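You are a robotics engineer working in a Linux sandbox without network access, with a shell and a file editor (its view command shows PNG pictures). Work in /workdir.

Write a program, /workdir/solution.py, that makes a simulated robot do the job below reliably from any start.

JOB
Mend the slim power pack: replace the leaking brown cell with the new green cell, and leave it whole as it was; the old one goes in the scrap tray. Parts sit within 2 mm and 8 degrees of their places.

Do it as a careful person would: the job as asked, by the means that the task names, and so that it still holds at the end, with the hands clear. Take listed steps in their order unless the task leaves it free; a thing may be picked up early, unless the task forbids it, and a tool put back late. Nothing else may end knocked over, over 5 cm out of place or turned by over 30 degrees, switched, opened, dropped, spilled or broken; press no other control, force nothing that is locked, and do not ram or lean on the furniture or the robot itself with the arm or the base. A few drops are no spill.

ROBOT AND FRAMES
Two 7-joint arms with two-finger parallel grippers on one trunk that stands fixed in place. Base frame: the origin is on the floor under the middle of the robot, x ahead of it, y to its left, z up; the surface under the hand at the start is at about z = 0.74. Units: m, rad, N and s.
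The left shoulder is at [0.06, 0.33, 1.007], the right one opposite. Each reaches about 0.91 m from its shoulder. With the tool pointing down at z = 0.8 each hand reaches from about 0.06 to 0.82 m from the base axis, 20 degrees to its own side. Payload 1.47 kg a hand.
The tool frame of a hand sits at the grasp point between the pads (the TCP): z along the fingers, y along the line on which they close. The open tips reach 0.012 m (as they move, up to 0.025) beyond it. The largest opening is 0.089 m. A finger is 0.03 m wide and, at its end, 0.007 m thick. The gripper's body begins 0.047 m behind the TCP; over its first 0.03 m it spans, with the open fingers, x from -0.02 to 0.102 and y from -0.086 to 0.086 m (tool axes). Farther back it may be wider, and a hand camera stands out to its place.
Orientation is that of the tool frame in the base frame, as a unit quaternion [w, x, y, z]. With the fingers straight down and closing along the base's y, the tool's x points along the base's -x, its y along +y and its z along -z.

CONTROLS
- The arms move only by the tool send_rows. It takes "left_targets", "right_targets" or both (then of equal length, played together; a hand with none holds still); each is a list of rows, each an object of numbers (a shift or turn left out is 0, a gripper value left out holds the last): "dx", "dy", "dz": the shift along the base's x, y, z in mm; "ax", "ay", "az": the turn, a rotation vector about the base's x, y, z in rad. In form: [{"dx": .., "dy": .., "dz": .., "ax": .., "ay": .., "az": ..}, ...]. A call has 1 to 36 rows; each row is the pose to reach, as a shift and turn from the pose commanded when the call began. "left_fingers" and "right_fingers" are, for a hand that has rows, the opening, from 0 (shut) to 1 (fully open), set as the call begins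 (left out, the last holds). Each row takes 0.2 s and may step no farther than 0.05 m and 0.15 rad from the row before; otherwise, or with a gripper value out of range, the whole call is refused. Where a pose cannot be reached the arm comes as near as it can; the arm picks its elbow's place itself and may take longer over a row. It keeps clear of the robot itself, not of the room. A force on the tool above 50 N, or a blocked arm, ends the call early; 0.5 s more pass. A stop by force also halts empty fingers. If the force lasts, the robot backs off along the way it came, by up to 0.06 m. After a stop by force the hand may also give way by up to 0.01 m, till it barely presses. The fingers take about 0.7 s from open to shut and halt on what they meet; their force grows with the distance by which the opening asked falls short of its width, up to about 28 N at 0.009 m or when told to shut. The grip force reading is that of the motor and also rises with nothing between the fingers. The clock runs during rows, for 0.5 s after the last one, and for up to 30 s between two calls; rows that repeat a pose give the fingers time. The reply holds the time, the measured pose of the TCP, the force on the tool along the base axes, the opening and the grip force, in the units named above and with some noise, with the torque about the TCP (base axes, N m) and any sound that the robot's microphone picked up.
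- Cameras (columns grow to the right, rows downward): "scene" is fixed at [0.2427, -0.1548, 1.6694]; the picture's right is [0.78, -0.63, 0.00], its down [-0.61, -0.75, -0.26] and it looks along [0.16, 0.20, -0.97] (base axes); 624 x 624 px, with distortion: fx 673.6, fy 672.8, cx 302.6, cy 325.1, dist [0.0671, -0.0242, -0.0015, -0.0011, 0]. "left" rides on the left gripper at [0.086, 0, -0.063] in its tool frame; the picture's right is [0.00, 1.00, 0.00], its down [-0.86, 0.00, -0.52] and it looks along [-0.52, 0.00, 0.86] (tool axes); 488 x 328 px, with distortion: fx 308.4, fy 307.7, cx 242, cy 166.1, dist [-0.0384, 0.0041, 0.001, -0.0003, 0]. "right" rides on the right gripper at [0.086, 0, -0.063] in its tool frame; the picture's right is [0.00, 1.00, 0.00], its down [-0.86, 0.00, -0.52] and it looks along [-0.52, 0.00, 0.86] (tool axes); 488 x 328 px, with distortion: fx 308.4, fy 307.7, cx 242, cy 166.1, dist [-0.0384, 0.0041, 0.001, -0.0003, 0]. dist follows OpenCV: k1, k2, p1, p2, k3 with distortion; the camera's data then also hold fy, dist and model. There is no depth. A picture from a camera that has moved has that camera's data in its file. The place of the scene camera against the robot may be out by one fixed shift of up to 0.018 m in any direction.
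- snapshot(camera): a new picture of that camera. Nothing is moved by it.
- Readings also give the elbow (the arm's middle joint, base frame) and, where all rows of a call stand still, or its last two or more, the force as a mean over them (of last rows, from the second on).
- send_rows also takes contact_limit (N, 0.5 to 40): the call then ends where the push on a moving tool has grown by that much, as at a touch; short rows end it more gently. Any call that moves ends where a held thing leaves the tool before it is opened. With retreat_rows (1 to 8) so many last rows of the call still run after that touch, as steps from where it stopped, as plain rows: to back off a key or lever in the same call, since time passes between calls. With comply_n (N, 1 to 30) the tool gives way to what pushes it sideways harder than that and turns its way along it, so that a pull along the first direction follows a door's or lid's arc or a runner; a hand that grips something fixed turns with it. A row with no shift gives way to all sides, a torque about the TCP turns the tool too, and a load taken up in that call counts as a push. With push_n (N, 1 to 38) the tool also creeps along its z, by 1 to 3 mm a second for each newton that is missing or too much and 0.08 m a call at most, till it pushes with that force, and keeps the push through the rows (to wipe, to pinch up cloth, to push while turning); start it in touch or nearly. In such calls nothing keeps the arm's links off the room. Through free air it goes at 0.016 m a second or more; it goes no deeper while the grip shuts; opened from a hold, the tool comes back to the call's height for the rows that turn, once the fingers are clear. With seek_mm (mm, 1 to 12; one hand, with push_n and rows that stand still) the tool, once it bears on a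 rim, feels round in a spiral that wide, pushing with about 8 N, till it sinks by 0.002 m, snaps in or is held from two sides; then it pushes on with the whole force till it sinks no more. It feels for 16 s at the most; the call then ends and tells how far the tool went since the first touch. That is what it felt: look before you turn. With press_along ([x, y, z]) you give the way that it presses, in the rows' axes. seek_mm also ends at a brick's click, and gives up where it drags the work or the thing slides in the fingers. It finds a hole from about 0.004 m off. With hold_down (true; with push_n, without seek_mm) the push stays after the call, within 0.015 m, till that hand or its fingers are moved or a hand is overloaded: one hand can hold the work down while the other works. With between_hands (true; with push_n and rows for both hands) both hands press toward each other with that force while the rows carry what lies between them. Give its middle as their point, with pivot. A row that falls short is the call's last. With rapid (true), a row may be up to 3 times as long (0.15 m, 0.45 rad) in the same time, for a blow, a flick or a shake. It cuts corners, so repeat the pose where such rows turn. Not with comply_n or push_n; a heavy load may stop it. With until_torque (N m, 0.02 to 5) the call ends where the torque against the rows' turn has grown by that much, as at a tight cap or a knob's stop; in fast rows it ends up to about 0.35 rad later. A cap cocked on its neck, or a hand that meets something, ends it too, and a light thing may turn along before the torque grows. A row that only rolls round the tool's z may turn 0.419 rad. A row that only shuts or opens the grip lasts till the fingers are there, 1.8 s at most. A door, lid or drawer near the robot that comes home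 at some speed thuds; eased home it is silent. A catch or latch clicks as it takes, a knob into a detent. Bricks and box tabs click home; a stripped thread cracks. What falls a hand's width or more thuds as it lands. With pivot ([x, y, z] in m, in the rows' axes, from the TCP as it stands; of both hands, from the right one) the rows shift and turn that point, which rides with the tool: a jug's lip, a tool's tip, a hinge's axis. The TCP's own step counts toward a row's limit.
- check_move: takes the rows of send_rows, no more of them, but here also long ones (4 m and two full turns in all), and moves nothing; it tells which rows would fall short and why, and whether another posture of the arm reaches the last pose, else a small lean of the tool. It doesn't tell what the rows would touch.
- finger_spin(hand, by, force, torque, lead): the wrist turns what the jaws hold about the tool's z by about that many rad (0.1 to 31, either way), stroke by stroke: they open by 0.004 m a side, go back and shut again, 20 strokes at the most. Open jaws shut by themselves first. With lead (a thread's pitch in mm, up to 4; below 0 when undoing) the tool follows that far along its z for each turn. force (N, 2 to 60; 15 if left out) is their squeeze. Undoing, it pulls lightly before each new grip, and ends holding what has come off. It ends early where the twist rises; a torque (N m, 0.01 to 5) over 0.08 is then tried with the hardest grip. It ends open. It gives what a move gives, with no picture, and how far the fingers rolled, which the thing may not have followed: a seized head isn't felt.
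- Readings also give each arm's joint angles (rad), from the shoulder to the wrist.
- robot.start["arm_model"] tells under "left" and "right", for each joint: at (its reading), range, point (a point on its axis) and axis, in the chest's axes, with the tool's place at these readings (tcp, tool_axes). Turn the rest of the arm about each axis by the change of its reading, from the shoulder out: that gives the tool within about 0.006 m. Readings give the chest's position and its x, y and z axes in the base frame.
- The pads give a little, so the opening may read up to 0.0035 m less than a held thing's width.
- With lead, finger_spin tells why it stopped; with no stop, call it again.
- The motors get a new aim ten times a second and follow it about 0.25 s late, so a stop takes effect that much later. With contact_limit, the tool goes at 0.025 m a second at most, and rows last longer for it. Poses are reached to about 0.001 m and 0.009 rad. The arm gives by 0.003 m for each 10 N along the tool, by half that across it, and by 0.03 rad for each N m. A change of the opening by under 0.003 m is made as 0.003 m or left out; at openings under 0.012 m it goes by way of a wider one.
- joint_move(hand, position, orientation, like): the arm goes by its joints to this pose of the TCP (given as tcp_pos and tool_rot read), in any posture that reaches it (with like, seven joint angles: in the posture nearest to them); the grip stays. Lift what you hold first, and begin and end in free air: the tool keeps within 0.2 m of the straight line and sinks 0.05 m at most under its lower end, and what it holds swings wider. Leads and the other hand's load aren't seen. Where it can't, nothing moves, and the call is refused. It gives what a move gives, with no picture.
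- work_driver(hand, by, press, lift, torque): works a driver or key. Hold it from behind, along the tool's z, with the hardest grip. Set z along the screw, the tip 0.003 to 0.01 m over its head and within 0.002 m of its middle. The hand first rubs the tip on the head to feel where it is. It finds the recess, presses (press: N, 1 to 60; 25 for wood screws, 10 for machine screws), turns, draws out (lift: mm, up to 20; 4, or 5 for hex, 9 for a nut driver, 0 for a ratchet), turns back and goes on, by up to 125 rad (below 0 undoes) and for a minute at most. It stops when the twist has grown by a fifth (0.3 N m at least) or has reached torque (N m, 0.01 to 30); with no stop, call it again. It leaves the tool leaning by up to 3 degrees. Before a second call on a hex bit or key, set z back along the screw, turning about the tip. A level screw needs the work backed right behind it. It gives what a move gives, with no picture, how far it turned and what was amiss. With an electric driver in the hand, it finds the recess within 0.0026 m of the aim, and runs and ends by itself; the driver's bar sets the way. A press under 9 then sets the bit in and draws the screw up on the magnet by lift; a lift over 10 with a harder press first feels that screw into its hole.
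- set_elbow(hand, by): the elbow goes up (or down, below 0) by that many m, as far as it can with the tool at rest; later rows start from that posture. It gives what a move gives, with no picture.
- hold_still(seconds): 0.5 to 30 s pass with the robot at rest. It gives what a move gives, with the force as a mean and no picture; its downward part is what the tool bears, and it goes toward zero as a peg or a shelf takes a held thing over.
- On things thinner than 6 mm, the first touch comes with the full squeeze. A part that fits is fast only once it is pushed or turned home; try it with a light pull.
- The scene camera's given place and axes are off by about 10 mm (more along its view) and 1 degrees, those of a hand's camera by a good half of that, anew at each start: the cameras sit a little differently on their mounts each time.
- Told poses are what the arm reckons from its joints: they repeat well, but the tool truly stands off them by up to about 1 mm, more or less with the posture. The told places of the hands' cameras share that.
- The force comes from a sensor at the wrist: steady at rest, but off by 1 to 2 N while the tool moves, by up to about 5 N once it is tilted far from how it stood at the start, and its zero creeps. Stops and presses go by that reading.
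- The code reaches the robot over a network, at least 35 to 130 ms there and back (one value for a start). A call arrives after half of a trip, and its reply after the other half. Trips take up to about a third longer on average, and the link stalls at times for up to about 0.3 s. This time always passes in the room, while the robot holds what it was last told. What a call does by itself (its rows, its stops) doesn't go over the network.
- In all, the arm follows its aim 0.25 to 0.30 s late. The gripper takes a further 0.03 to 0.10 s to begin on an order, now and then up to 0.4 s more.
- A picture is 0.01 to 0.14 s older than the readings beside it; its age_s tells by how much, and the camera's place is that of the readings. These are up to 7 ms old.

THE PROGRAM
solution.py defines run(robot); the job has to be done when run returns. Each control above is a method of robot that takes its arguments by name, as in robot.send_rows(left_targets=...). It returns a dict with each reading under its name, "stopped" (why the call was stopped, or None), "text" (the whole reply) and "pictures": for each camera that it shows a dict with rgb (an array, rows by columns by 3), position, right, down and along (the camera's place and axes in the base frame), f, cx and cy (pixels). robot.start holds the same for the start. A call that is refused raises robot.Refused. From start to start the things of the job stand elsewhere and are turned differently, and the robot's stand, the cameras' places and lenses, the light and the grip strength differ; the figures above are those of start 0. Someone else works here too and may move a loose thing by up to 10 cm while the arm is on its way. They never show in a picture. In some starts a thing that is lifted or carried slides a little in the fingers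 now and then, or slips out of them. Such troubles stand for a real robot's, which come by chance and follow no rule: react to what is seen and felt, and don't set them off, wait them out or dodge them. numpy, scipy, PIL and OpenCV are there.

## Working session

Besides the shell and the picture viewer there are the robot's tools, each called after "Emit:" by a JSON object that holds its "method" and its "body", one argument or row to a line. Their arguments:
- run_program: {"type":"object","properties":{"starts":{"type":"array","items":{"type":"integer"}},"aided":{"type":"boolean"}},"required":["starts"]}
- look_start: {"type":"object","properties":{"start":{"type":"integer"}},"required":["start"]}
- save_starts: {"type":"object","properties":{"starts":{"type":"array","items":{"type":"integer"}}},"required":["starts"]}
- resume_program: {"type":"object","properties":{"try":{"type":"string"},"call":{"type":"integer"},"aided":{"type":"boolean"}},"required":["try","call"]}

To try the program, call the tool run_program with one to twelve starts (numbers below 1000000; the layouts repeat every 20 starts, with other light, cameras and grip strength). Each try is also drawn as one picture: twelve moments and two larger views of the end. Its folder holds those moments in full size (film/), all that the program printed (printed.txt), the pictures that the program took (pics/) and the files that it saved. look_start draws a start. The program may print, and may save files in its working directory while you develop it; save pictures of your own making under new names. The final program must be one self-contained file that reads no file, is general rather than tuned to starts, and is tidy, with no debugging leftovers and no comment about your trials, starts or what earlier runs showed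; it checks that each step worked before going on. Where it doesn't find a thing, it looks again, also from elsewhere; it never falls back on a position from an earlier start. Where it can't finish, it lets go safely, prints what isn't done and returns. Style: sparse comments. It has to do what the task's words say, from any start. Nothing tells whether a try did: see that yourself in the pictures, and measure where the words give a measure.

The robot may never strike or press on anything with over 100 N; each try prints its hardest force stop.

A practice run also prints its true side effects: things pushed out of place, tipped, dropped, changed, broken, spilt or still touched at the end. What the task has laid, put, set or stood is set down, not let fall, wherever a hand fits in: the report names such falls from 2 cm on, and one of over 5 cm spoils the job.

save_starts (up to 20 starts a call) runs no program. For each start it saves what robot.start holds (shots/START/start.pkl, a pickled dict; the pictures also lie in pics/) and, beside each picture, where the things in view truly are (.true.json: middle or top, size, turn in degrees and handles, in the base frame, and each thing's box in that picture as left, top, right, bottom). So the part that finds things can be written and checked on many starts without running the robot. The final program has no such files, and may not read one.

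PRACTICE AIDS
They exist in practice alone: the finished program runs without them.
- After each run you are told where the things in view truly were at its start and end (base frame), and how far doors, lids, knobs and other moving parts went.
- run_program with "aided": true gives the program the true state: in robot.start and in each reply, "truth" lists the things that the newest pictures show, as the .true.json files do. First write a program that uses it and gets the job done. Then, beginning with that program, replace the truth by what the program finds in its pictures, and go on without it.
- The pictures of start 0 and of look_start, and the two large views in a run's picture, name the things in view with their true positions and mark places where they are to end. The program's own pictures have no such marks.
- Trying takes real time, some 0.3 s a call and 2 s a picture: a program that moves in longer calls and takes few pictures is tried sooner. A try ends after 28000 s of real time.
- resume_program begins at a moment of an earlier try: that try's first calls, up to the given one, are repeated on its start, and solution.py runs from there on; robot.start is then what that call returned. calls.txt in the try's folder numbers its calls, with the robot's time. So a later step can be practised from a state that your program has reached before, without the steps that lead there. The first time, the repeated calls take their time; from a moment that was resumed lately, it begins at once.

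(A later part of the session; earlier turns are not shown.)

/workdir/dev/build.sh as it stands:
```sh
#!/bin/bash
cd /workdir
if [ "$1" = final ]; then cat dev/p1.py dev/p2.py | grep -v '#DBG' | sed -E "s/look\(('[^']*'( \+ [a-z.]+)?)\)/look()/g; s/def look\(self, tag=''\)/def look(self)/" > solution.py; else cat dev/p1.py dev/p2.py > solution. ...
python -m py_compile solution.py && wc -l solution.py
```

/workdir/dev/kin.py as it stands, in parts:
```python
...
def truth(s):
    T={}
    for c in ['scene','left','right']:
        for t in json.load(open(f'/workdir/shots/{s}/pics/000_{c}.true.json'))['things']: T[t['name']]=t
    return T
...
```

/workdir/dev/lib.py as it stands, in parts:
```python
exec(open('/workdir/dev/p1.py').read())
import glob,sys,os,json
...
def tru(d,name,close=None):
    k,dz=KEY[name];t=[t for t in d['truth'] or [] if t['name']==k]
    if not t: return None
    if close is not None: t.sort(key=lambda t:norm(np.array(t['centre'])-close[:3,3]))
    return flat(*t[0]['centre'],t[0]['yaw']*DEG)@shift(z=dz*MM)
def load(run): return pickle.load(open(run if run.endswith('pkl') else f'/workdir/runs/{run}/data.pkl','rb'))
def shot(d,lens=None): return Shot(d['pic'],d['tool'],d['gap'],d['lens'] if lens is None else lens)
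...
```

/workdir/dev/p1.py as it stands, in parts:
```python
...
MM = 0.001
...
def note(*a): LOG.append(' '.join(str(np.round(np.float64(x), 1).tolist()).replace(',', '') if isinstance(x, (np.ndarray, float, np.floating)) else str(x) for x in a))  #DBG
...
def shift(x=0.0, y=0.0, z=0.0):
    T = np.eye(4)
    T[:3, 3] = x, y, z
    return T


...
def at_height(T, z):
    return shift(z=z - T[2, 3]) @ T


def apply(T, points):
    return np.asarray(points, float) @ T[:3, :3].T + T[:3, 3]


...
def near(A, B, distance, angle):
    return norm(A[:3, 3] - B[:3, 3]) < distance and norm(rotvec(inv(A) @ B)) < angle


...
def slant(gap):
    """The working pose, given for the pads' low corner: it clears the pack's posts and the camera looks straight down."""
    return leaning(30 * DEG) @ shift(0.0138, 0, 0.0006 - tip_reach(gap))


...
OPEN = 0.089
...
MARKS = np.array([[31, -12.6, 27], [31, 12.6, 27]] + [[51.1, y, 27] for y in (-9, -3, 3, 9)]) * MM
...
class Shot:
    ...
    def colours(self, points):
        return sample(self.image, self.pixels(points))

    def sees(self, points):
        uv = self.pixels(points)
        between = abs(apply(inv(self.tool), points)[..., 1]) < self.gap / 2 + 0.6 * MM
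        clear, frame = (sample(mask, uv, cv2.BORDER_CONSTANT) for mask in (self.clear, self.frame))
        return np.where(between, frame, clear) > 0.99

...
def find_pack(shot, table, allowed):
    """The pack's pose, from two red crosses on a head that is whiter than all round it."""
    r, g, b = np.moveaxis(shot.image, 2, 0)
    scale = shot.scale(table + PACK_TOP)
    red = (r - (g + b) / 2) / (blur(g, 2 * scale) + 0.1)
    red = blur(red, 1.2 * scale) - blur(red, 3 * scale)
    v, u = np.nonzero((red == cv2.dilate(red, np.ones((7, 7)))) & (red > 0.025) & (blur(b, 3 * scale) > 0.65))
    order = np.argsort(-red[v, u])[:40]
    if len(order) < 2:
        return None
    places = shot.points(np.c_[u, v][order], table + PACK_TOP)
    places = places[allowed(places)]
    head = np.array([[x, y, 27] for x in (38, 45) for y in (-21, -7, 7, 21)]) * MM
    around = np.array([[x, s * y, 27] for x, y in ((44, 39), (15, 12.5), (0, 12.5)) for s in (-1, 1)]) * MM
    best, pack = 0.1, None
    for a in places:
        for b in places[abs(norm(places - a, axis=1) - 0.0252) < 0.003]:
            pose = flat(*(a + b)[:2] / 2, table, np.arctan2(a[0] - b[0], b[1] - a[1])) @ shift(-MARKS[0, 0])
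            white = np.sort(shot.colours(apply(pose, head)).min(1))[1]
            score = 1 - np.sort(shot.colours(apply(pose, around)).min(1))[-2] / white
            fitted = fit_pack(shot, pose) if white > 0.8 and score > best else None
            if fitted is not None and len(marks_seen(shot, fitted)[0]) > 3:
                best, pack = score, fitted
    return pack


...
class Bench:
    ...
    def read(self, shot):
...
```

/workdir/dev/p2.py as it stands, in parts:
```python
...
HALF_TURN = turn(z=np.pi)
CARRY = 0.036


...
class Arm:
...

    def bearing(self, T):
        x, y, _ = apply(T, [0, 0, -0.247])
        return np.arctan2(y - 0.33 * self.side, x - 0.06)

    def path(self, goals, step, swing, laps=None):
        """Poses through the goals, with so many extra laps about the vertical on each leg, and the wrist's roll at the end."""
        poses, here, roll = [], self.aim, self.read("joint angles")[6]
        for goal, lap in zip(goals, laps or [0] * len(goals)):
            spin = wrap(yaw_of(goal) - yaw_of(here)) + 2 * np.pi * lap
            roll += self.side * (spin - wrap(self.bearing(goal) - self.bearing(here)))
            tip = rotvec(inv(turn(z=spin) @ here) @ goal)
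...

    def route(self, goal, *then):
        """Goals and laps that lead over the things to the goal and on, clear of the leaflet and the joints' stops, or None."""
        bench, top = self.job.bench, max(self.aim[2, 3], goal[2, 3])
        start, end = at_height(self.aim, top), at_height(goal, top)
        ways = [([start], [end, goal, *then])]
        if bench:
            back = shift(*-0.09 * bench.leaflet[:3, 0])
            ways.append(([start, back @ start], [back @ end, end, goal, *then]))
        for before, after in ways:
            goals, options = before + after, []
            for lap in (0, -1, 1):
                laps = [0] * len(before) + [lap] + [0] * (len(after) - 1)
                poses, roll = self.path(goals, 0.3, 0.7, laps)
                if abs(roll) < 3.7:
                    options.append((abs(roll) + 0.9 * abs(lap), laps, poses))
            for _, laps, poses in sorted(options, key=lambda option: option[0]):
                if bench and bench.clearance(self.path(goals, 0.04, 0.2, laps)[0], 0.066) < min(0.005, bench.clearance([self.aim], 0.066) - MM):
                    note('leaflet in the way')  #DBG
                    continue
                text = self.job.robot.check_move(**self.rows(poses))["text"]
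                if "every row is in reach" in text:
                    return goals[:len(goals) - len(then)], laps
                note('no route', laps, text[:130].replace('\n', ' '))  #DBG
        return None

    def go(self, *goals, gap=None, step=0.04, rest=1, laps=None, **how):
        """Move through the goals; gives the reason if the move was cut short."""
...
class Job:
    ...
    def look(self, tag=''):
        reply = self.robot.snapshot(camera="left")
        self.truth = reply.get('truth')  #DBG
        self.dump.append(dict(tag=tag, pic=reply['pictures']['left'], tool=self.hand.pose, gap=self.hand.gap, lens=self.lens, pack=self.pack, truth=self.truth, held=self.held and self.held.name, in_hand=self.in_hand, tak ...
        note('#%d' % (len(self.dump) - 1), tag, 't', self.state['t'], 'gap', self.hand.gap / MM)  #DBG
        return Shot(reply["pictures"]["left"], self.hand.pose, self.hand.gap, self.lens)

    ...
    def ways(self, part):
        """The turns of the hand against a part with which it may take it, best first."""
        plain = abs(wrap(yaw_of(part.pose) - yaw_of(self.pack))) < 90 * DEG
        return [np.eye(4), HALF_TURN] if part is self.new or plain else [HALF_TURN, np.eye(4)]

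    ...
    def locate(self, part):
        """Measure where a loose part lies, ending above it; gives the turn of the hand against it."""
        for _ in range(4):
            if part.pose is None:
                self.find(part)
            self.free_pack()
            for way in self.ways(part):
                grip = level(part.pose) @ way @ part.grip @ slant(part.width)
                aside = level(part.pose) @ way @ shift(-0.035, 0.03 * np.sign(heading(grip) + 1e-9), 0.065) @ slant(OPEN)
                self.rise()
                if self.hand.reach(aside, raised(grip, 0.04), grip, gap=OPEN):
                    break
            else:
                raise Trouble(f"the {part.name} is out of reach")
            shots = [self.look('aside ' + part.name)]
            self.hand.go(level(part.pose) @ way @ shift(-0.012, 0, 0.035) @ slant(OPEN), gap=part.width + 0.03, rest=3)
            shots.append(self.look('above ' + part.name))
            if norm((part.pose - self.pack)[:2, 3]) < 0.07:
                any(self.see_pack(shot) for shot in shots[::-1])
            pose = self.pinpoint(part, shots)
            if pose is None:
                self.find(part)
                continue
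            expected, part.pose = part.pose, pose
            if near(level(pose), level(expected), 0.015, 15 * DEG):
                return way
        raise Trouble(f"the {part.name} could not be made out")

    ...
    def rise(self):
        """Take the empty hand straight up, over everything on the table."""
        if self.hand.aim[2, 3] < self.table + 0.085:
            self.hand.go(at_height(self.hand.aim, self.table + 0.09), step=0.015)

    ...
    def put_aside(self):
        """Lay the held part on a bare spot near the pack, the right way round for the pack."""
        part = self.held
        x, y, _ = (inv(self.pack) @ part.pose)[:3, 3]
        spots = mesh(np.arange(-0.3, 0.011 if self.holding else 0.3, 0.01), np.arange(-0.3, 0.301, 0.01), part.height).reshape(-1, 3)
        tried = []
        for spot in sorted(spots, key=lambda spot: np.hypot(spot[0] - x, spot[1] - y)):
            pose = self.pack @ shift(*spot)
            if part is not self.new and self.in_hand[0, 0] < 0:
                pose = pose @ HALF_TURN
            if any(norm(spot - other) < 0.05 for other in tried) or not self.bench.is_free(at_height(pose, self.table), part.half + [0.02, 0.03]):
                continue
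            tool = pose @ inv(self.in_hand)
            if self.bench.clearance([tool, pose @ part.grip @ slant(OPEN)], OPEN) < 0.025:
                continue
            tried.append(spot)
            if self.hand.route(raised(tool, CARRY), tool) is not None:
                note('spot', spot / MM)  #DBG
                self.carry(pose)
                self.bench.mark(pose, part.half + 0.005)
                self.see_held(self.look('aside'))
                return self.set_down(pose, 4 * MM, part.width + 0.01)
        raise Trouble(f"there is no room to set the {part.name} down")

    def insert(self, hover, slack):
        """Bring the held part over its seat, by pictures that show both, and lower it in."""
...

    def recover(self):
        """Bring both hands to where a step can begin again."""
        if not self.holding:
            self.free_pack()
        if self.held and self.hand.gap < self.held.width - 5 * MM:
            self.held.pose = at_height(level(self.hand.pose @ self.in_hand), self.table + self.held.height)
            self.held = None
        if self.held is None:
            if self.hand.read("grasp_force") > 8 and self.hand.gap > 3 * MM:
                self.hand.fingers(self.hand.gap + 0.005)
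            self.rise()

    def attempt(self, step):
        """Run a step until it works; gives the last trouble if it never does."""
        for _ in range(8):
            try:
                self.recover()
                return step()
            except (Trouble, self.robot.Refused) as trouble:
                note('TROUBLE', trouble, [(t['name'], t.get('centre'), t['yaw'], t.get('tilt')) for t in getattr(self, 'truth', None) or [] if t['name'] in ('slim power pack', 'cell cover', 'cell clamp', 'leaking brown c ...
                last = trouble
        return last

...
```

View /tmp/m.png

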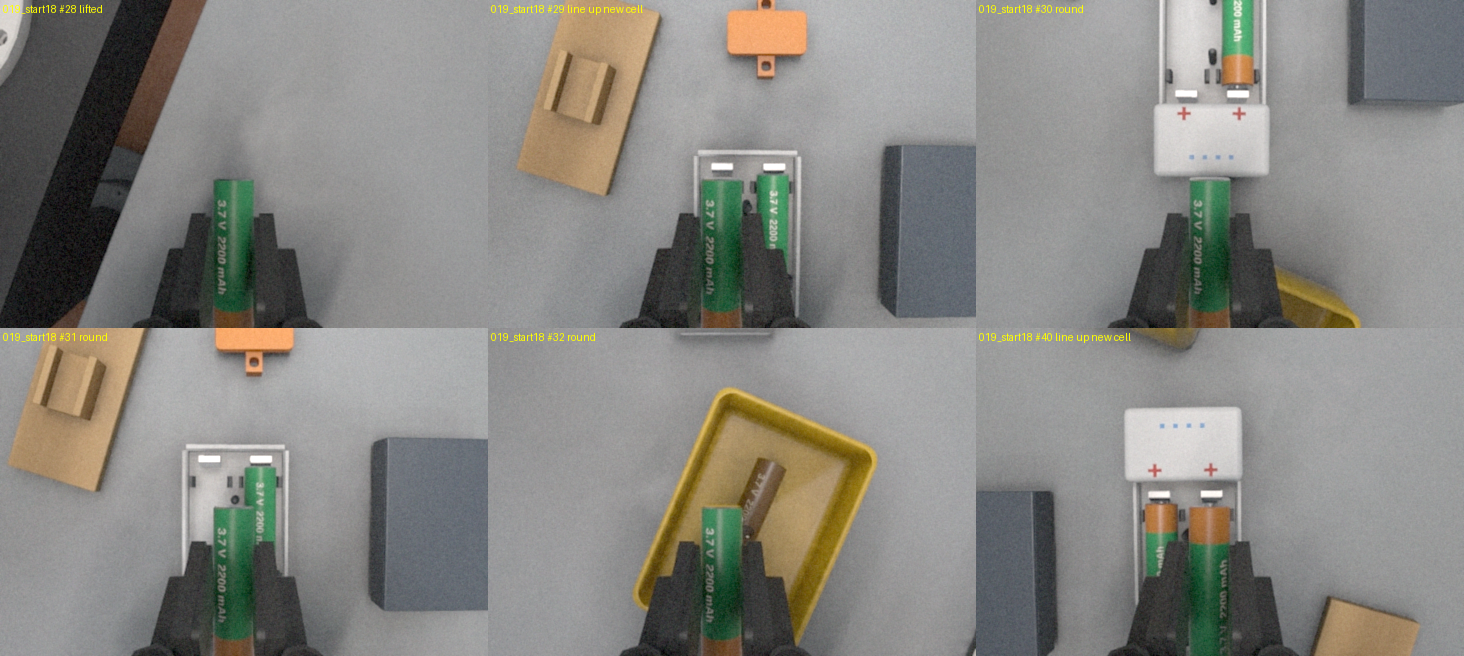

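```bash
cd /workdir && python -c "
import pickle,numpy as np
np.set_printoptions(precision=3,suppress=True,linewidth=200)
M=pickle.load(open('/workdir/shots/0/start.pkl','rb'))['arm_model']
for h in M:
    print(h)
    for k,v in M[h].items(): print(k,np.array(v).tolist())
"; sed -n 1,400p runs/019_start8/calls.txt | cut -c1-200 | sed -n '60,75p'; python - <<'EOF'
import sys; sys.path.insert(0,'/workdir/dev')
from kin import *
for s in range(20):
    T=truth(s); p=T['slim power pack']; y=p['yaw']*D
    w=np.array(p['centre'][:2])-0.145*np.array([np.cos(y),np.sin(y)])
    g=T.get('green cell'); tr=T.get('scrap tray'); lf=T.get('leaflet')
    print(s,p['centre'][:2],p['yaw'],'r=%.2f'%np.linalg.norm(w-[.06,.33]),'cell',g['centre'][:2],g['yaw'],'tray',tr['centre'][:2],'leaf',lf['centre'][:2])
EOF
```

```text
left
at [0.70773, -0.13544, 0.01518, 1.96018, 0.00105, 1.31598, -2.42095]
range [[-3.05433, 3.05433], [-2.02458, 2.05949], [-3.05433, 3.05433], [-0.05236, 3.15905], [-3.05433, 3.05433], [-1.65806, 3.10669], [-3.05433, 3.05433]]
point [[0.06, 0.33, 0.0], [0.06, 0.33, 0.0], [0.0299, 0.3557, 0.2903], [0.0689, 0.3213, 0.2974], [0.3322, 0.0892, 0.2864], [0.3322, 0.0892, 0.2864], [0.3893, 0.0389, 0.1895]]
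axis [[0.0, 0.0, -1.0], [0.6501, 0.7599, 0.0], [0.1026, -0.0878, -0.9908], [0.6615, 0.75, 0.0021], [-0.7263, 0.6399, 0.2511], [0.6613, 0.7501, 0.0011], [-0.0015, -0.0001, 1.0]]
slides [False, False, False, False, False, False, False]
tcp [0.3896, 0.0389, 0.0397]
tool_axes [[-1.0, 0.0018, -0.0015], [0.0018, 1.0, 0.0001], [0.0015, 0.0001, -1.0]]
right
at [-1.09327, -0.7395, 0.76341, 2.1485, 0.48311, 1.57568, 2.66616]
range [[-3.05433, 3.05433], [-2.02458, 2.05949], [-3.05433, 3.05433], [-0.05236, 3.15905], [-3.05433, 3.05433], [-1.65806, 3.10669], [-3.05433, 3.05433]]
point [[0.06, -0.33, 0.0], [0.06, -0.33, 0.0], [-0.0307, -0.1546, 0.2165], [0.0144, -0.1629, 0.242], [0.3351, -0.2874, 0.3121], [0.3351, -0.2874, 0.3121], [0.4026, -0.3223, 0.2151]]
axis [[0.0, 0.0, 1.0], [0.8882, 0.4595, 0.0], [-0.3097, 0.5985, 0.7389], [0.407, 0.7857, -0.4659], [0.889, -0.4579, 0.0044], [0.4579, 0.889, -0.0015], [-0.0011, -0.0011, -1.0]]
slides [False, False, False, False, False, False, False]
tcp [0.4024, -0.3225, 0.0653]
tool_axes [[-1.0, 0.0001, 0.0011], [0.0001, 1.0, -0.0011], [-0.0011, -0.0011, -1.0]]
60 84.8 s send_rows
61 86.2 s send_rows
62 87.6 s send_rows
63 87.7 s check_move
64 89.9 s send_rows
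65 90.0 s snapshot
66 91.3 s send_rows
67 92.5 s send_rows
68 94.1 s send_rows
69 95.9 s send_rows
70 97.7 s send_rows
71 100.3 s send_rows
72 101.7 s send_rows
73 101.8 s snapshot
74 102.0 s check_move
75 102.1 s check_move
0 [0.481, -0.161] -98.0 r=0.56 cell [0.392, 0.181] 97.0 tray [0.368, -0.013] leaf [0.725, 0.043]
1 [0.523, -0.052] -70.0 r=0.48 cell [0.454, 0.053] 158.0 tray [0.475, -0.24] leaf [0.733, -0.064]
2 [0.552, -0.049] -56.0 r=0.49 cell [0.556, -0.163] 97.0 tray [0.575, -0.29] leaf [0.788, -0.079]
3 [0.568, 0.02] -96.0 r=0.55 cell [0.485, 0.066] -95.0 tray [0.419, -0.104] leaf [0.757, 0.015]
4 [0.538, 0.036] -112.0 r=0.56 cell [0.441, 0.011] 174.0 tray [0.525, -0.19] leaf [0.753, 0.149]
5 [0.594, -0.083] -62.0 r=0.55 cell [0.478, 0.274] 180.0 tray [0.461, 0.065] leaf [0.804, -0.048]
6 [0.382, -0.013] -128.0 r=0.47 cell [0.357, 0.236] 161.0 tray [0.425, -0.19] leaf [0.683, 0.015]
7 [0.51, 0.17] -97.0 r=0.47 cell [0.482, 0.308] -102.0 tray [0.361, 0.011] leaf [0.689, -0.008]
8 [0.328, 0.067] -69.0 r=0.25 cell [0.392, 0.204] -88.0 tray [0.425, -0.19] leaf [0.627, 0.136]
9 [0.443, -0.051] -65.0 r=0.41 cell [0.621, 0.073] -53.0 tray [0.525, -0.19] leaf [0.808, -0.05]
10 [0.534, -0.025] -137.0 r=0.63 cell [0.399, 0.036] -50.0 tray [0.376, 0.135] leaf [0.736, 0.069]
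11 [0.393, -0.096] -82.0 r=0.42 cell [0.332, 0.031] -84.0 tray [0.529, 0.182] leaf [0.703, 0.145]
12 [0.349, 0.156] -34.0 r=0.19 cell [0.44, 0.025] -109.0 tray [0.452, -0.086] leaf [0.727, -0.029]
13 [0.467, -0.014] -134.0 r=0.56 cell [0.523, 0.261] 150.0 tray [0.439, -0.157] leaf [0.7, -0.062]
14 [0.427, -0.109] -100.0 r=0.49 cell [0.359, 0.095] 122.0 tray [0.425, -0.29] leaf [0.627, -0.012]
15 [0.549, 0.057] -140.0 r=0.63 cell [0.493, 0.342] -23.0 tray [0.525, -0.19] leaf [0.749, 0.053]
16 [0.468, -0.108] -117.0 r=0.57 cell [0.459, 0.058] -53.0 tray [0.425, -0.29] leaf [0.653, -0.083]
17 [0.405, -0.042] -44.0 r=0.36 cell [0.559, 0.232] -80.0 tray [0.475, -0.24] leaf [0.64, -0.076]
18 [0.404, 0.108] -68.0 r=0.30 cell [0.246, 0.162] -61.0 tray [0.476, -0.036] leaf [0.714, -0.053]
19 [0.631, 0.079] -66.0 r=0.53 cell [0.399, 0.281] 176.0 tray [0.611, -0.082] leaf [0.82, -0.08]
```

```bash
cd /workdir && python - <<'EOF'
p1=open('dev/p1.py').read(); p2=open('dev/p2.py').read()
def rep(s,a,b,n=1):
    assert s.count(a)>=1,a
    assert n==0 or s.count(a)==n,(a,s.count(a))
    return s.replace(a,b)
p1=rep(p1,"for x, y in ((44, 39), (15, 12.5), (0, 12.5)) for s in (-1, 1)]) * MM","for x, y in ((44, 39), (15, 12.5), (70, 12.5)) for s in (-1, 1)]) * MM")
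p1=rep(p1,"np.sort(shot.colours(apply(pose, around)).min(1))[-2] / white","np.sort(shot.colours(apply(pose, around)).min(1))[-3] / white")
p2=rep(p2,'''    def bearing(self, T):
        x, y, _ = apply(T, [0, 0, -0.247])
        return np.arctan2(y - 0.33 * self.side, x - 0.06)
''','''    def bearing(self, T):
        x, y, _ = apply(T, WRIST)
        return np.arctan2(y - 0.33 * self.side, x - 0.06)

    def strain(self, T):
        """How far this pose puts the wrist outside the region where the arm moves freely."""
        x, y, _ = apply(T, WRIST)
        radius = np.hypot(y - 0.33 * self.side, x - 0.06)
        return max(0, 0.33 - radius, radius - 0.6, 0.3 - np.hypot(x, y))
''')
p2=rep(p2,"CARRY = 0.036\n","WRIST = (0, 0, -0.247)\nCARRY = 0.036\n")
p2=rep(p2,'''            ways.append(([start, back @ start], [back @ end, end, goal, *then]))
''','''            ways.append(([start, back @ start], [back @ end, end, goal, *then]))
            ways.append(([start, self.at_hub(start)], [self.at_hub(end), end, goal, *then]))
''')
p2=rep(p2,'''    def route(self, goal, *then):''','''    def at_hub(self, T):
        """The same pose in the middle of the table, where the hand can turn any way."""
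        return shift(0.42 - T[0, 3], 0.05 * self.side - T[1, 3]) @ T

    def unwind(self):
        """Leave a cramped posture."""
        joints = self.read("joint angles")
        if max(abs(joints[2]), abs(joints[4])) > 1.6:
            self.go(at_height(self.aim, max(self.aim[2, 3], self.job.table + 0.15)))
            goal = self.at_hub(self.aim)
            x, y, z, w = Rotation.from_matrix(goal[:3, :3]).as_quat().tolist()
            like = [-self.side * self.bearing(goal), 0.2, 0, 2, 0, 1.2, 0]
            self.job.state = self.job.robot.joint_move(hand=self.name, position=goal[:3, 3].tolist(), orientation=[w, x, y, z], like=like)
            note('unwound', np.array(joints), np.array(self.read("joint angles")))  #DBG
            self.aim = self.pose

    def route(self, goal, *then):''')
p2=rep(p2,'''        for spot in sorted(spots, key=lambda spot: np.hypot(spot[0] - x, spot[1] - y)):
''','''        grip = part.grip @ slant(OPEN)
        for spot in sorted(spots, key=lambda spot: np.hypot(spot[0] - x, spot[1] - y) + 4 * self.hand.strain(self.pack @ shift(*spot) @ grip)):
''')
p2=rep(p2,"[tool, pose @ part.grip @ slant(OPEN)]","[tool, pose @ grip]")
p2=rep(p2,'''            self.rise()

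    def attempt''','''            self.rise()
        if cramped:
            self.hand.unwind()

    def attempt''')
p2=rep(p2,"    def recover(self):","    def recover(self, cramped):")
p2=rep(p2,'''        for _ in range(8):
            try:
                self.recover()
''','''        last = None
        for _ in range(8):
            try:
                self.recover(last is not None)
''')
p2=rep(p2,"note('#%d' % (len(self.dump) - 1), tag, 't', self.state['t'], 'gap', self.hand.gap / MM)","note('#%d' % (len(self.dump) - 1), tag, 't', self.state['t'], 'gap', self.hand.gap / MM, 'q357', np.array(self.hand.read('joint angles'))[[2, 4, 6]])")
open('dev/p1.py','w').write(p1); open('dev/p2.py','w').write(p2)
EOF
dev/build.sh
cat > /tmp/t.py <<'EOF'
exec(open('/workdir/dev/lib.py').read())
n=bad=miss=0
for f in sorted(glob.glob('/workdir/runs/019*/data.pkl')):
    for i,d in enumerate(load(f)):
        if not d['truth'] or (d['tag'] not in('survey','round') and i%3): continue
        s=shot(d); P=find_pack(s,0.74,lambda p:np.ones(len(p),bool)); T=tru(d,'pack')
        vis=T is not None and s.sees(apply(T,MARKS)).all()
        n+=1
        if P is not None and (T is None or not near(P,T,0.006,0.1)): bad+=1; print('bad',f,i,d['tag'])
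        if P is None and vis: miss+=1; print('miss',f,i,d['tag'])
print(n,bad,miss)
EOF
python /tmp/t.py
```

```text
1190 solution.py
miss /workdir/runs/019_start7/data.pkl 12 lifted
bad /workdir/runs/019_start7/data.pkl 15 lifted
bad /workdir/runs/019_start8/data.pkl 1 survey
miss /workdir/runs/019_start8/data.pkl 2 survey
116 2 2
```

Emit:
{"method": "run_program", "body": {
  "starts": [8,12,6,9,10,11,13,14],
  "aided": true
}}

```text
start 8: the program ran to its end; ended at 113 s after 83 calls; force stops 0; side effects: w bank is still touched; w bank cover is still touched; picture: runs/020_start8/film.png
truly, at the start (base frame, m): slim power pack middle [0.328, 0.067, 0.753], turned -69.0 degrees; green cell middle [0.392, 0.204, 0.754], turned -88.0 degrees; cell cover middle [0.322, 0.083, 0.757], turned -69.0 degrees; w scrap top [0.425, -0.19, 0.744], turned -90.0 degrees; cell rest middle [0.379, 0.266, 0.75], turned -71.0 degrees; black charging insert middle [0.375, 0.505, 0.756], turned -107.0 degrees; brass thumb nut middle [0.485, 0.518, 0.755], turned 90.0 degrees; leaflet middle [0.627, 0.136, 0.873], turned -78.0 degrees; nut board middle [0.485, 0.545, 0.747], turned -90.0 degrees; brass thumb nut middle [0.485, 0.572, 0.755], turned 90.0 degrees; red mains insert middle [0.375, 0.59, 0.756], turned -102.0 degrees; scrap tray middle [0.425, -0.19, 0.755], turned -90.0 degrees
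truly, at the end (base frame, m): slim power pack middle [0.328, 0.067, 0.753], turned -69.0 degrees; cell clamp middle [0.322, 0.082, 0.759], turned -69.0 degrees; green cell middle [0.334, 0.087, 0.752], turned -69.0 degrees; green cell middle [0.392, 0.204, 0.754], turned -88.0 degrees; cell cover middle [0.422, 0.047, 0.858], turned -70.0 degrees; leaking brown cell middle [0.31, 0.078, 0.752], turned -69.0 degrees; scrap tray middle [0.425, -0.19, 0.755], turned -90.0 degrees; leaflet middle [0.627, 0.136, 0.873], turned -78.0 degrees; cell rest middle [0.379, 0.266, 0.75], turned -71.0 degrees
TROUBLE the cover came down on something  83.1
TROUBLE the cover came down on something  97.6
TROUBLE there is no room to set the cover down  102.6
TROUBLE there is no room to set the cover down  104.8
TROUBLE there is no room to set the cover down  106.8
TROUBLE there is no room to set the cover down  109.0
TROUBLE there is no room to set the cover down  111.1
TROUBLE there is no room to set the cover down  113.1
Stopped because there is no room to set the cover down. Not done: take the cover off; take the clamp out; tell the cells apart; put the old cell in the scrap tray; fit the new cell; put the clamp back; put the cover back.
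TROUBLE there is no room to set the cover down  113.1
TROUBLE there is no room to set the cover down  113.1
TROUBLE there is no room to set the cover down  113.1
TROUBLE there is no room to set the cover down  113.1
TROUBLE there is no room to set the cover down  113.1
TROUBLE there is no room to set the cover down  113.1
TROUBLE there is no room to set the cover down  113.1
TROUBLE there is no room to set the cover down  113.1

start 12: the program ran to its end; ended at 142 s after 112 calls; force stops 0; side effects: none; picture: runs/020_start12/film.png
truly, at the start (base frame, m): slim power pack middle [0.349, 0.156, 0.753], turned -34.0 degrees; green cell middle [0.44, 0.025, 0.748], turned -109.0 degrees; cell cover middle [0.335, 0.166, 0.757], turned -34.0 degrees; w scrap top [0.452, -0.086, 0.744], turned 151.0 degrees; leaflet middle [0.727, -0.029, 0.873], turned -100.0 degrees; scrap tray middle [0.452, -0.086, 0.755], turned 151.0 degrees; cell rest middle [0.475, 0.15, 0.75], turned -90.0 degrees; red mains insert middle [0.425, 0.49, 0.756], turned -102.0 degrees; black charging insert middle [0.425, 0.405, 0.756], turned -107.0 degrees
truly, at the end (base frame, m): slim power pack middle [0.349, 0.157, 0.753], turned -34.0 degrees; cell clamp middle [0.371, 0.334, 0.746], turned -33.0 degrees; green cell middle [0.343, 0.176, 0.752], turned -34.0 degrees; green cell middle [0.44, 0.025, 0.748], turned -109.0 degrees; cell cover middle [0.452, 0.292, 0.75], turned -34.0 degrees; leaking brown cell middle [0.329, 0.155, 0.752], turned -34.0 degrees; w scrap top [0.452, -0.086, 0.744], turned 151.0 degrees; black charging insert middle [0.425, 0.405, 0.756], turned -107.0 degrees; red mains insert middle [0.425, 0.49, 0.756], turned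 -102.0 degrees; brass thumb nut middle [0.535, 0.418, 0.755], turned 90.0 degrees; nut board middle [0.535, 0.445, 0.747], turned -90.0 degrees; brass thumb nut middle [0.535, 0.472, 0.755], turned 90.0 degrees; cell rest middle [0.475, 0.15, 0.75], turned -90.0 degrees; refill board middle [0.455, -0.63, 0.757], turned -90.0 degrees
TROUBLE the place is out of the left hand's reach  128.5
TROUBLE the place is out of the left hand's reach  128.5
TROUBLE the place is out of the left hand's reach  128.5
TROUBLE the place is out of the left hand's reach  128.5
TROUBLE the place is out of the left hand's reach  128.5
TROUBLE the place is out of the left hand's reach  128.5
TROUBLE the place is out of the left hand's reach  128.5
TROUBLE the place is out of the left hand's reach  128.5
Stopped because the place is out of the left hand's reach. Not done: tell the cells apart; put the old cell in the scrap tray; fit the new cell; put the clamp back; put the cover back.

start 6: the program ran to its end; ended at 314 s after 235 calls; force stops 0; side effects: none; picture: runs/020_start6/film.png
truly, at the start (base frame, m): slim power pack middle [0.382, -0.013, 0.753], turned -128.0 degrees; green cell middle [0.357, 0.236, 0.748], turned 161.0 degrees; cell cover middle [0.393, 0.001, 0.757], turned -128.0 degrees; w scrap top [0.425, -0.19, 0.744], turned -90.0 degrees; scrap tray middle [0.425, -0.19, 0.755], turned -90.0 degrees; cell rest middle [0.425, 0.25, 0.75], turned -90.0 degrees; leaflet middle [0.683, 0.015, 0.873], turned -103.0 degrees; ink refill middle [0.405, -0.5, 0.797], turned -90.0 degrees; black charging insert middle [0.375, 0.505, 0.756], turned -107.0 degrees; refill board middle [0.405, -0.53, 0.757], turned -90.0 degrees
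truly, at the end (base frame, m): slim power pack middle [0.385, -0.014, 0.753], turned -128.0 degrees; cell cover middle [0.396, 0.0, 0.757], turned -128.0 degrees; leaking brown cell middle [0.423, -0.19, 0.752], turned -91.0 degrees; w scrap top [0.425, -0.19, 0.744], turned -90.0 degrees; scrap tray middle [0.425, -0.19, 0.755], turned -90.0 degrees; leaflet middle [0.683, 0.015, 0.873], turned -103.0 degrees; cell rest middle [0.425, 0.25, 0.75], turned -90.0 degrees
The pack is mended and the old cell is in the scrap tray.

start 9: the program ran to its end; ended at 291 s after 229 calls; force stops 0; side effects: none; picture: runs/020_start9/film.png
truly, at the start (base frame, m): slim power pack middle [0.443, -0.051, 0.753], turned -65.0 degrees; green cell middle [0.621, 0.073, 0.748], turned -53.0 degrees; cell cover middle [0.435, -0.036, 0.757], turned -65.0 degrees; w scrap top [0.525, -0.19, 0.744], turned -90.0 degrees; scrap tray middle [0.525, -0.19, 0.755], turned -90.0 degrees; cell rest middle [0.525, 0.25, 0.75], turned -90.0 degrees; refill board middle [0.505, -0.53, 0.757], turned -90.0 degrees; leaflet middle [0.808, -0.05, 0.873], turned -85.0 degrees
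truly, at the end (base frame, m): slim power pack middle [0.446, -0.055, 0.753], turned -65.0 degrees; cell cover middle [0.439, -0.04, 0.757], turned -65.0 degrees; leaking brown cell middle [0.522, -0.189, 0.752], turned -89.0 degrees; w scrap top [0.525, -0.19, 0.744], turned -90.0 degrees; scrap tray middle [0.525, -0.19, 0.755], turned -90.0 degrees; cell rest middle [0.525, 0.25, 0.75], turned -90.0 degrees; ink refill middle [0.505, -0.5, 0.797], turned -90.0 degrees; refill spring middle [0.505, -0.56, 0.754], turned -90.0 degrees; leaflet middle [0.808, -0.05, 0.873], turned -85.0 degrees; refill board middle [0.505, -0.53, 0.757], turned -90.0 degrees; ballpoint barrel middle [0.525, -0.7, 0.793], turned -90.0 degrees
The pack is mended and the old cell is in the scrap tray.

start 10: the program ran to its end; ended at 314 s after 233 calls; force stops 0; side effects: none; picture: runs/020_start10/film.png
truly, at the start (base frame, m): slim power pack middle [0.534, -0.025, 0.753], turned -137.0 degrees; green cell middle [0.399, 0.036, 0.748], turned -50.0 degrees; cell cover middle [0.546, -0.013, 0.757], turned -137.0 degrees; w scrap top [0.376, 0.135, 0.744], turned -92.0 degrees; scrap tray middle [0.376, 0.135, 0.755], turned -92.0 degrees; cell rest middle [0.475, 0.3, 0.75], turned -90.0 degrees; leaflet middle [0.736, 0.069, 0.873], turned -89.0 degrees; refill board middle [0.455, -0.48, 0.757], turned -90.0 degrees
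truly, at the end (base frame, m): slim power pack middle [0.54, -0.028, 0.753], turned -137.0 degrees; cell cover middle [0.553, -0.017, 0.757], turned -137.0 degrees; leaking brown cell middle [0.373, 0.136, 0.752], turned -93.0 degrees; w scrap top [0.376, 0.135, 0.744], turned -93.0 degrees; leaflet middle [0.736, 0.069, 0.873], turned -89.0 degrees; scrap tray middle [0.376, 0.135, 0.755], turned -93.0 degrees; ink refill middle [0.455, -0.45, 0.797], turned -90.0 degrees; refill board middle [0.455, -0.48, 0.757], turned -90.0 degrees; cell rest middle [0.475, 0.3, 0.75], turned -90.0 degrees
The pack is mended and the old cell is in the scrap tray.

start 11: the program ran to its end; ended at 320 s after 258 calls; force stops 0; side effects: none; picture: runs/020_start11/film.png
truly, at the start (base frame, m): slim power pack middle [0.393, -0.096, 0.753], turned -82.0 degrees; green cell middle [0.332, 0.031, 0.748], turned -84.0 degrees; cell cover middle [0.391, -0.079, 0.757], turned -82.0 degrees; w scrap top [0.529, 0.182, 0.744], turned -74.0 degrees; scrap tray middle [0.529, 0.182, 0.755], turned -74.0 degrees; cell rest middle [0.425, 0.3, 0.75], turned -90.0 degrees; leaflet middle [0.703, 0.145, 0.873], turned -91.0 degrees; ink refill middle [0.405, -0.45, 0.797], turned -90.0 degrees; refill board middle [0.405, -0.48, 0.757], turned -90.0 degrees; refill spring middle [0.405, -0.51, 0.754], turned -90.0 degrees
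truly, at the end (base frame, m): slim power pack middle [0.397, -0.1, 0.753], turned -83.0 degrees; cell cover middle [0.394, -0.083, 0.757], turned -83.0 degrees; leaking brown cell middle [0.526, 0.181, 0.752], turned -75.0 degrees; w scrap top [0.529, 0.182, 0.744], turned -74.0 degrees; ink refill middle [0.405, -0.45, 0.797], turned -90.0 degrees; scrap tray middle [0.529, 0.182, 0.755], turned -74.0 degrees; refill board middle [0.405, -0.48, 0.757], turned -90.0 degrees; leaflet middle [0.703, 0.145, 0.873], turned -91.0 degrees; cell rest middle [0.425, 0.3, 0.75], turned -90.0 degrees
TROUBLE the cover came down on something  265.3
TROUBLE the cover came down on something  275.7
TROUBLE the cover came down on something  285.0
The pack is mended and the old cell is in the scrap tray.

start 13: the program ran to its end; ended at 298 s after 227 calls; force stops 0; side effects: none; picture: runs/020_start13/film.png
truly, at the start (base frame, m): slim power pack middle [0.467, -0.014, 0.753], turned -134.0 degrees; green cell middle [0.523, 0.261, 0.748], turned 150.0 degrees; cell cover middle [0.48, -0.001, 0.757], turned -134.0 degrees; w scrap top [0.439, -0.157, 0.744], turned -168.0 degrees; cell rest middle [0.464, 0.118, 0.75], turned -78.0 degrees; scrap tray middle [0.439, -0.157, 0.755], turned -168.0 degrees; leaflet middle [0.7, -0.062, 0.873], turned -93.0 degrees; black charging insert middle [0.375, 0.405, 0.756], turned -107.0 degrees; brass thumb nut middle [0.485, 0.418, 0.755], turned 90.0 degrees; nut board middle [0.485, 0.445, 0.747], turned -90.0 degrees; brass thumb nut middle [0.485, 0.472, 0.755], turned 90.0 degrees
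truly, at the end (base frame, m): slim power pack middle [0.471, -0.014, 0.753], turned -135.0 degrees; cell cover middle [0.483, -0.002, 0.757], turned -135.0 degrees; leaking brown cell middle [0.439, -0.156, 0.752], turned -169.0 degrees; w scrap top [0.439, -0.157, 0.744], turned -168.0 degrees; cell rest middle [0.464, 0.118, 0.75], turned -78.0 degrees; scrap tray middle [0.439, -0.157, 0.755], turned -168.0 degrees; leaflet middle [0.7, -0.062, 0.873], turned -93.0 degrees; ink refill middle [0.405, -0.6, 0.797], turned -90.0 degrees; refill board middle [0.405, -0.63, 0.757], turned -90.0 degrees; brass thumb nut middle [0.485, 0.418, 0.755], turned 90.0 degrees; black charging insert middle [0.375, 0.405, 0.756], turned -107.0 degrees
The pack is mended and the old cell is in the scrap tray.

start 14: the program ran to its end; ended at 304 s after 229 calls; force stops 0; side effects: none; picture: runs/020_start14/film.png
truly, at the start (base frame, m): slim power pack middle [0.427, -0.109, 0.753], turned -100.0 degrees; green cell middle [0.359, 0.095, 0.748], turned 122.0 degrees; cell cover middle [0.43, -0.092, 0.757], turned -100.0 degrees; w scrap top [0.425, -0.29, 0.744], turned -90.0 degrees; cell rest middle [0.425, 0.15, 0.75], turned -90.0 degrees; leaflet middle [0.627, -0.012, 0.873], turned -89.0 degrees; scrap tray middle [0.425, -0.29, 0.755], turned -90.0 degrees; ink refill middle [0.405, -0.6, 0.797], turned -90.0 degrees; refill board middle [0.405, -0.63, 0.757], turned -90.0 degrees; refill spring middle [0.405, -0.66, 0.754], turned -90.0 degrees; black charging insert middle [0.375, 0.405, 0.756], turned -107.0 degrees
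truly, at the end (base frame, m): slim power pack middle [0.43, -0.113, 0.753], turned -100.0 degrees; cell cover middle [0.433, -0.096, 0.757], turned -100.0 degrees; leaking brown cell middle [0.422, -0.29, 0.752], turned -90.0 degrees; w scrap top [0.425, -0.29, 0.744], turned -90.0 degrees; leaflet middle [0.627, -0.012, 0.873], turned -89.0 degrees; scrap tray middle [0.425, -0.29, 0.755], turned -90.0 degrees; cell rest middle [0.425, 0.15, 0.75], turned -90.0 degrees
The pack is mended and the old cell is in the scrap tray.
```

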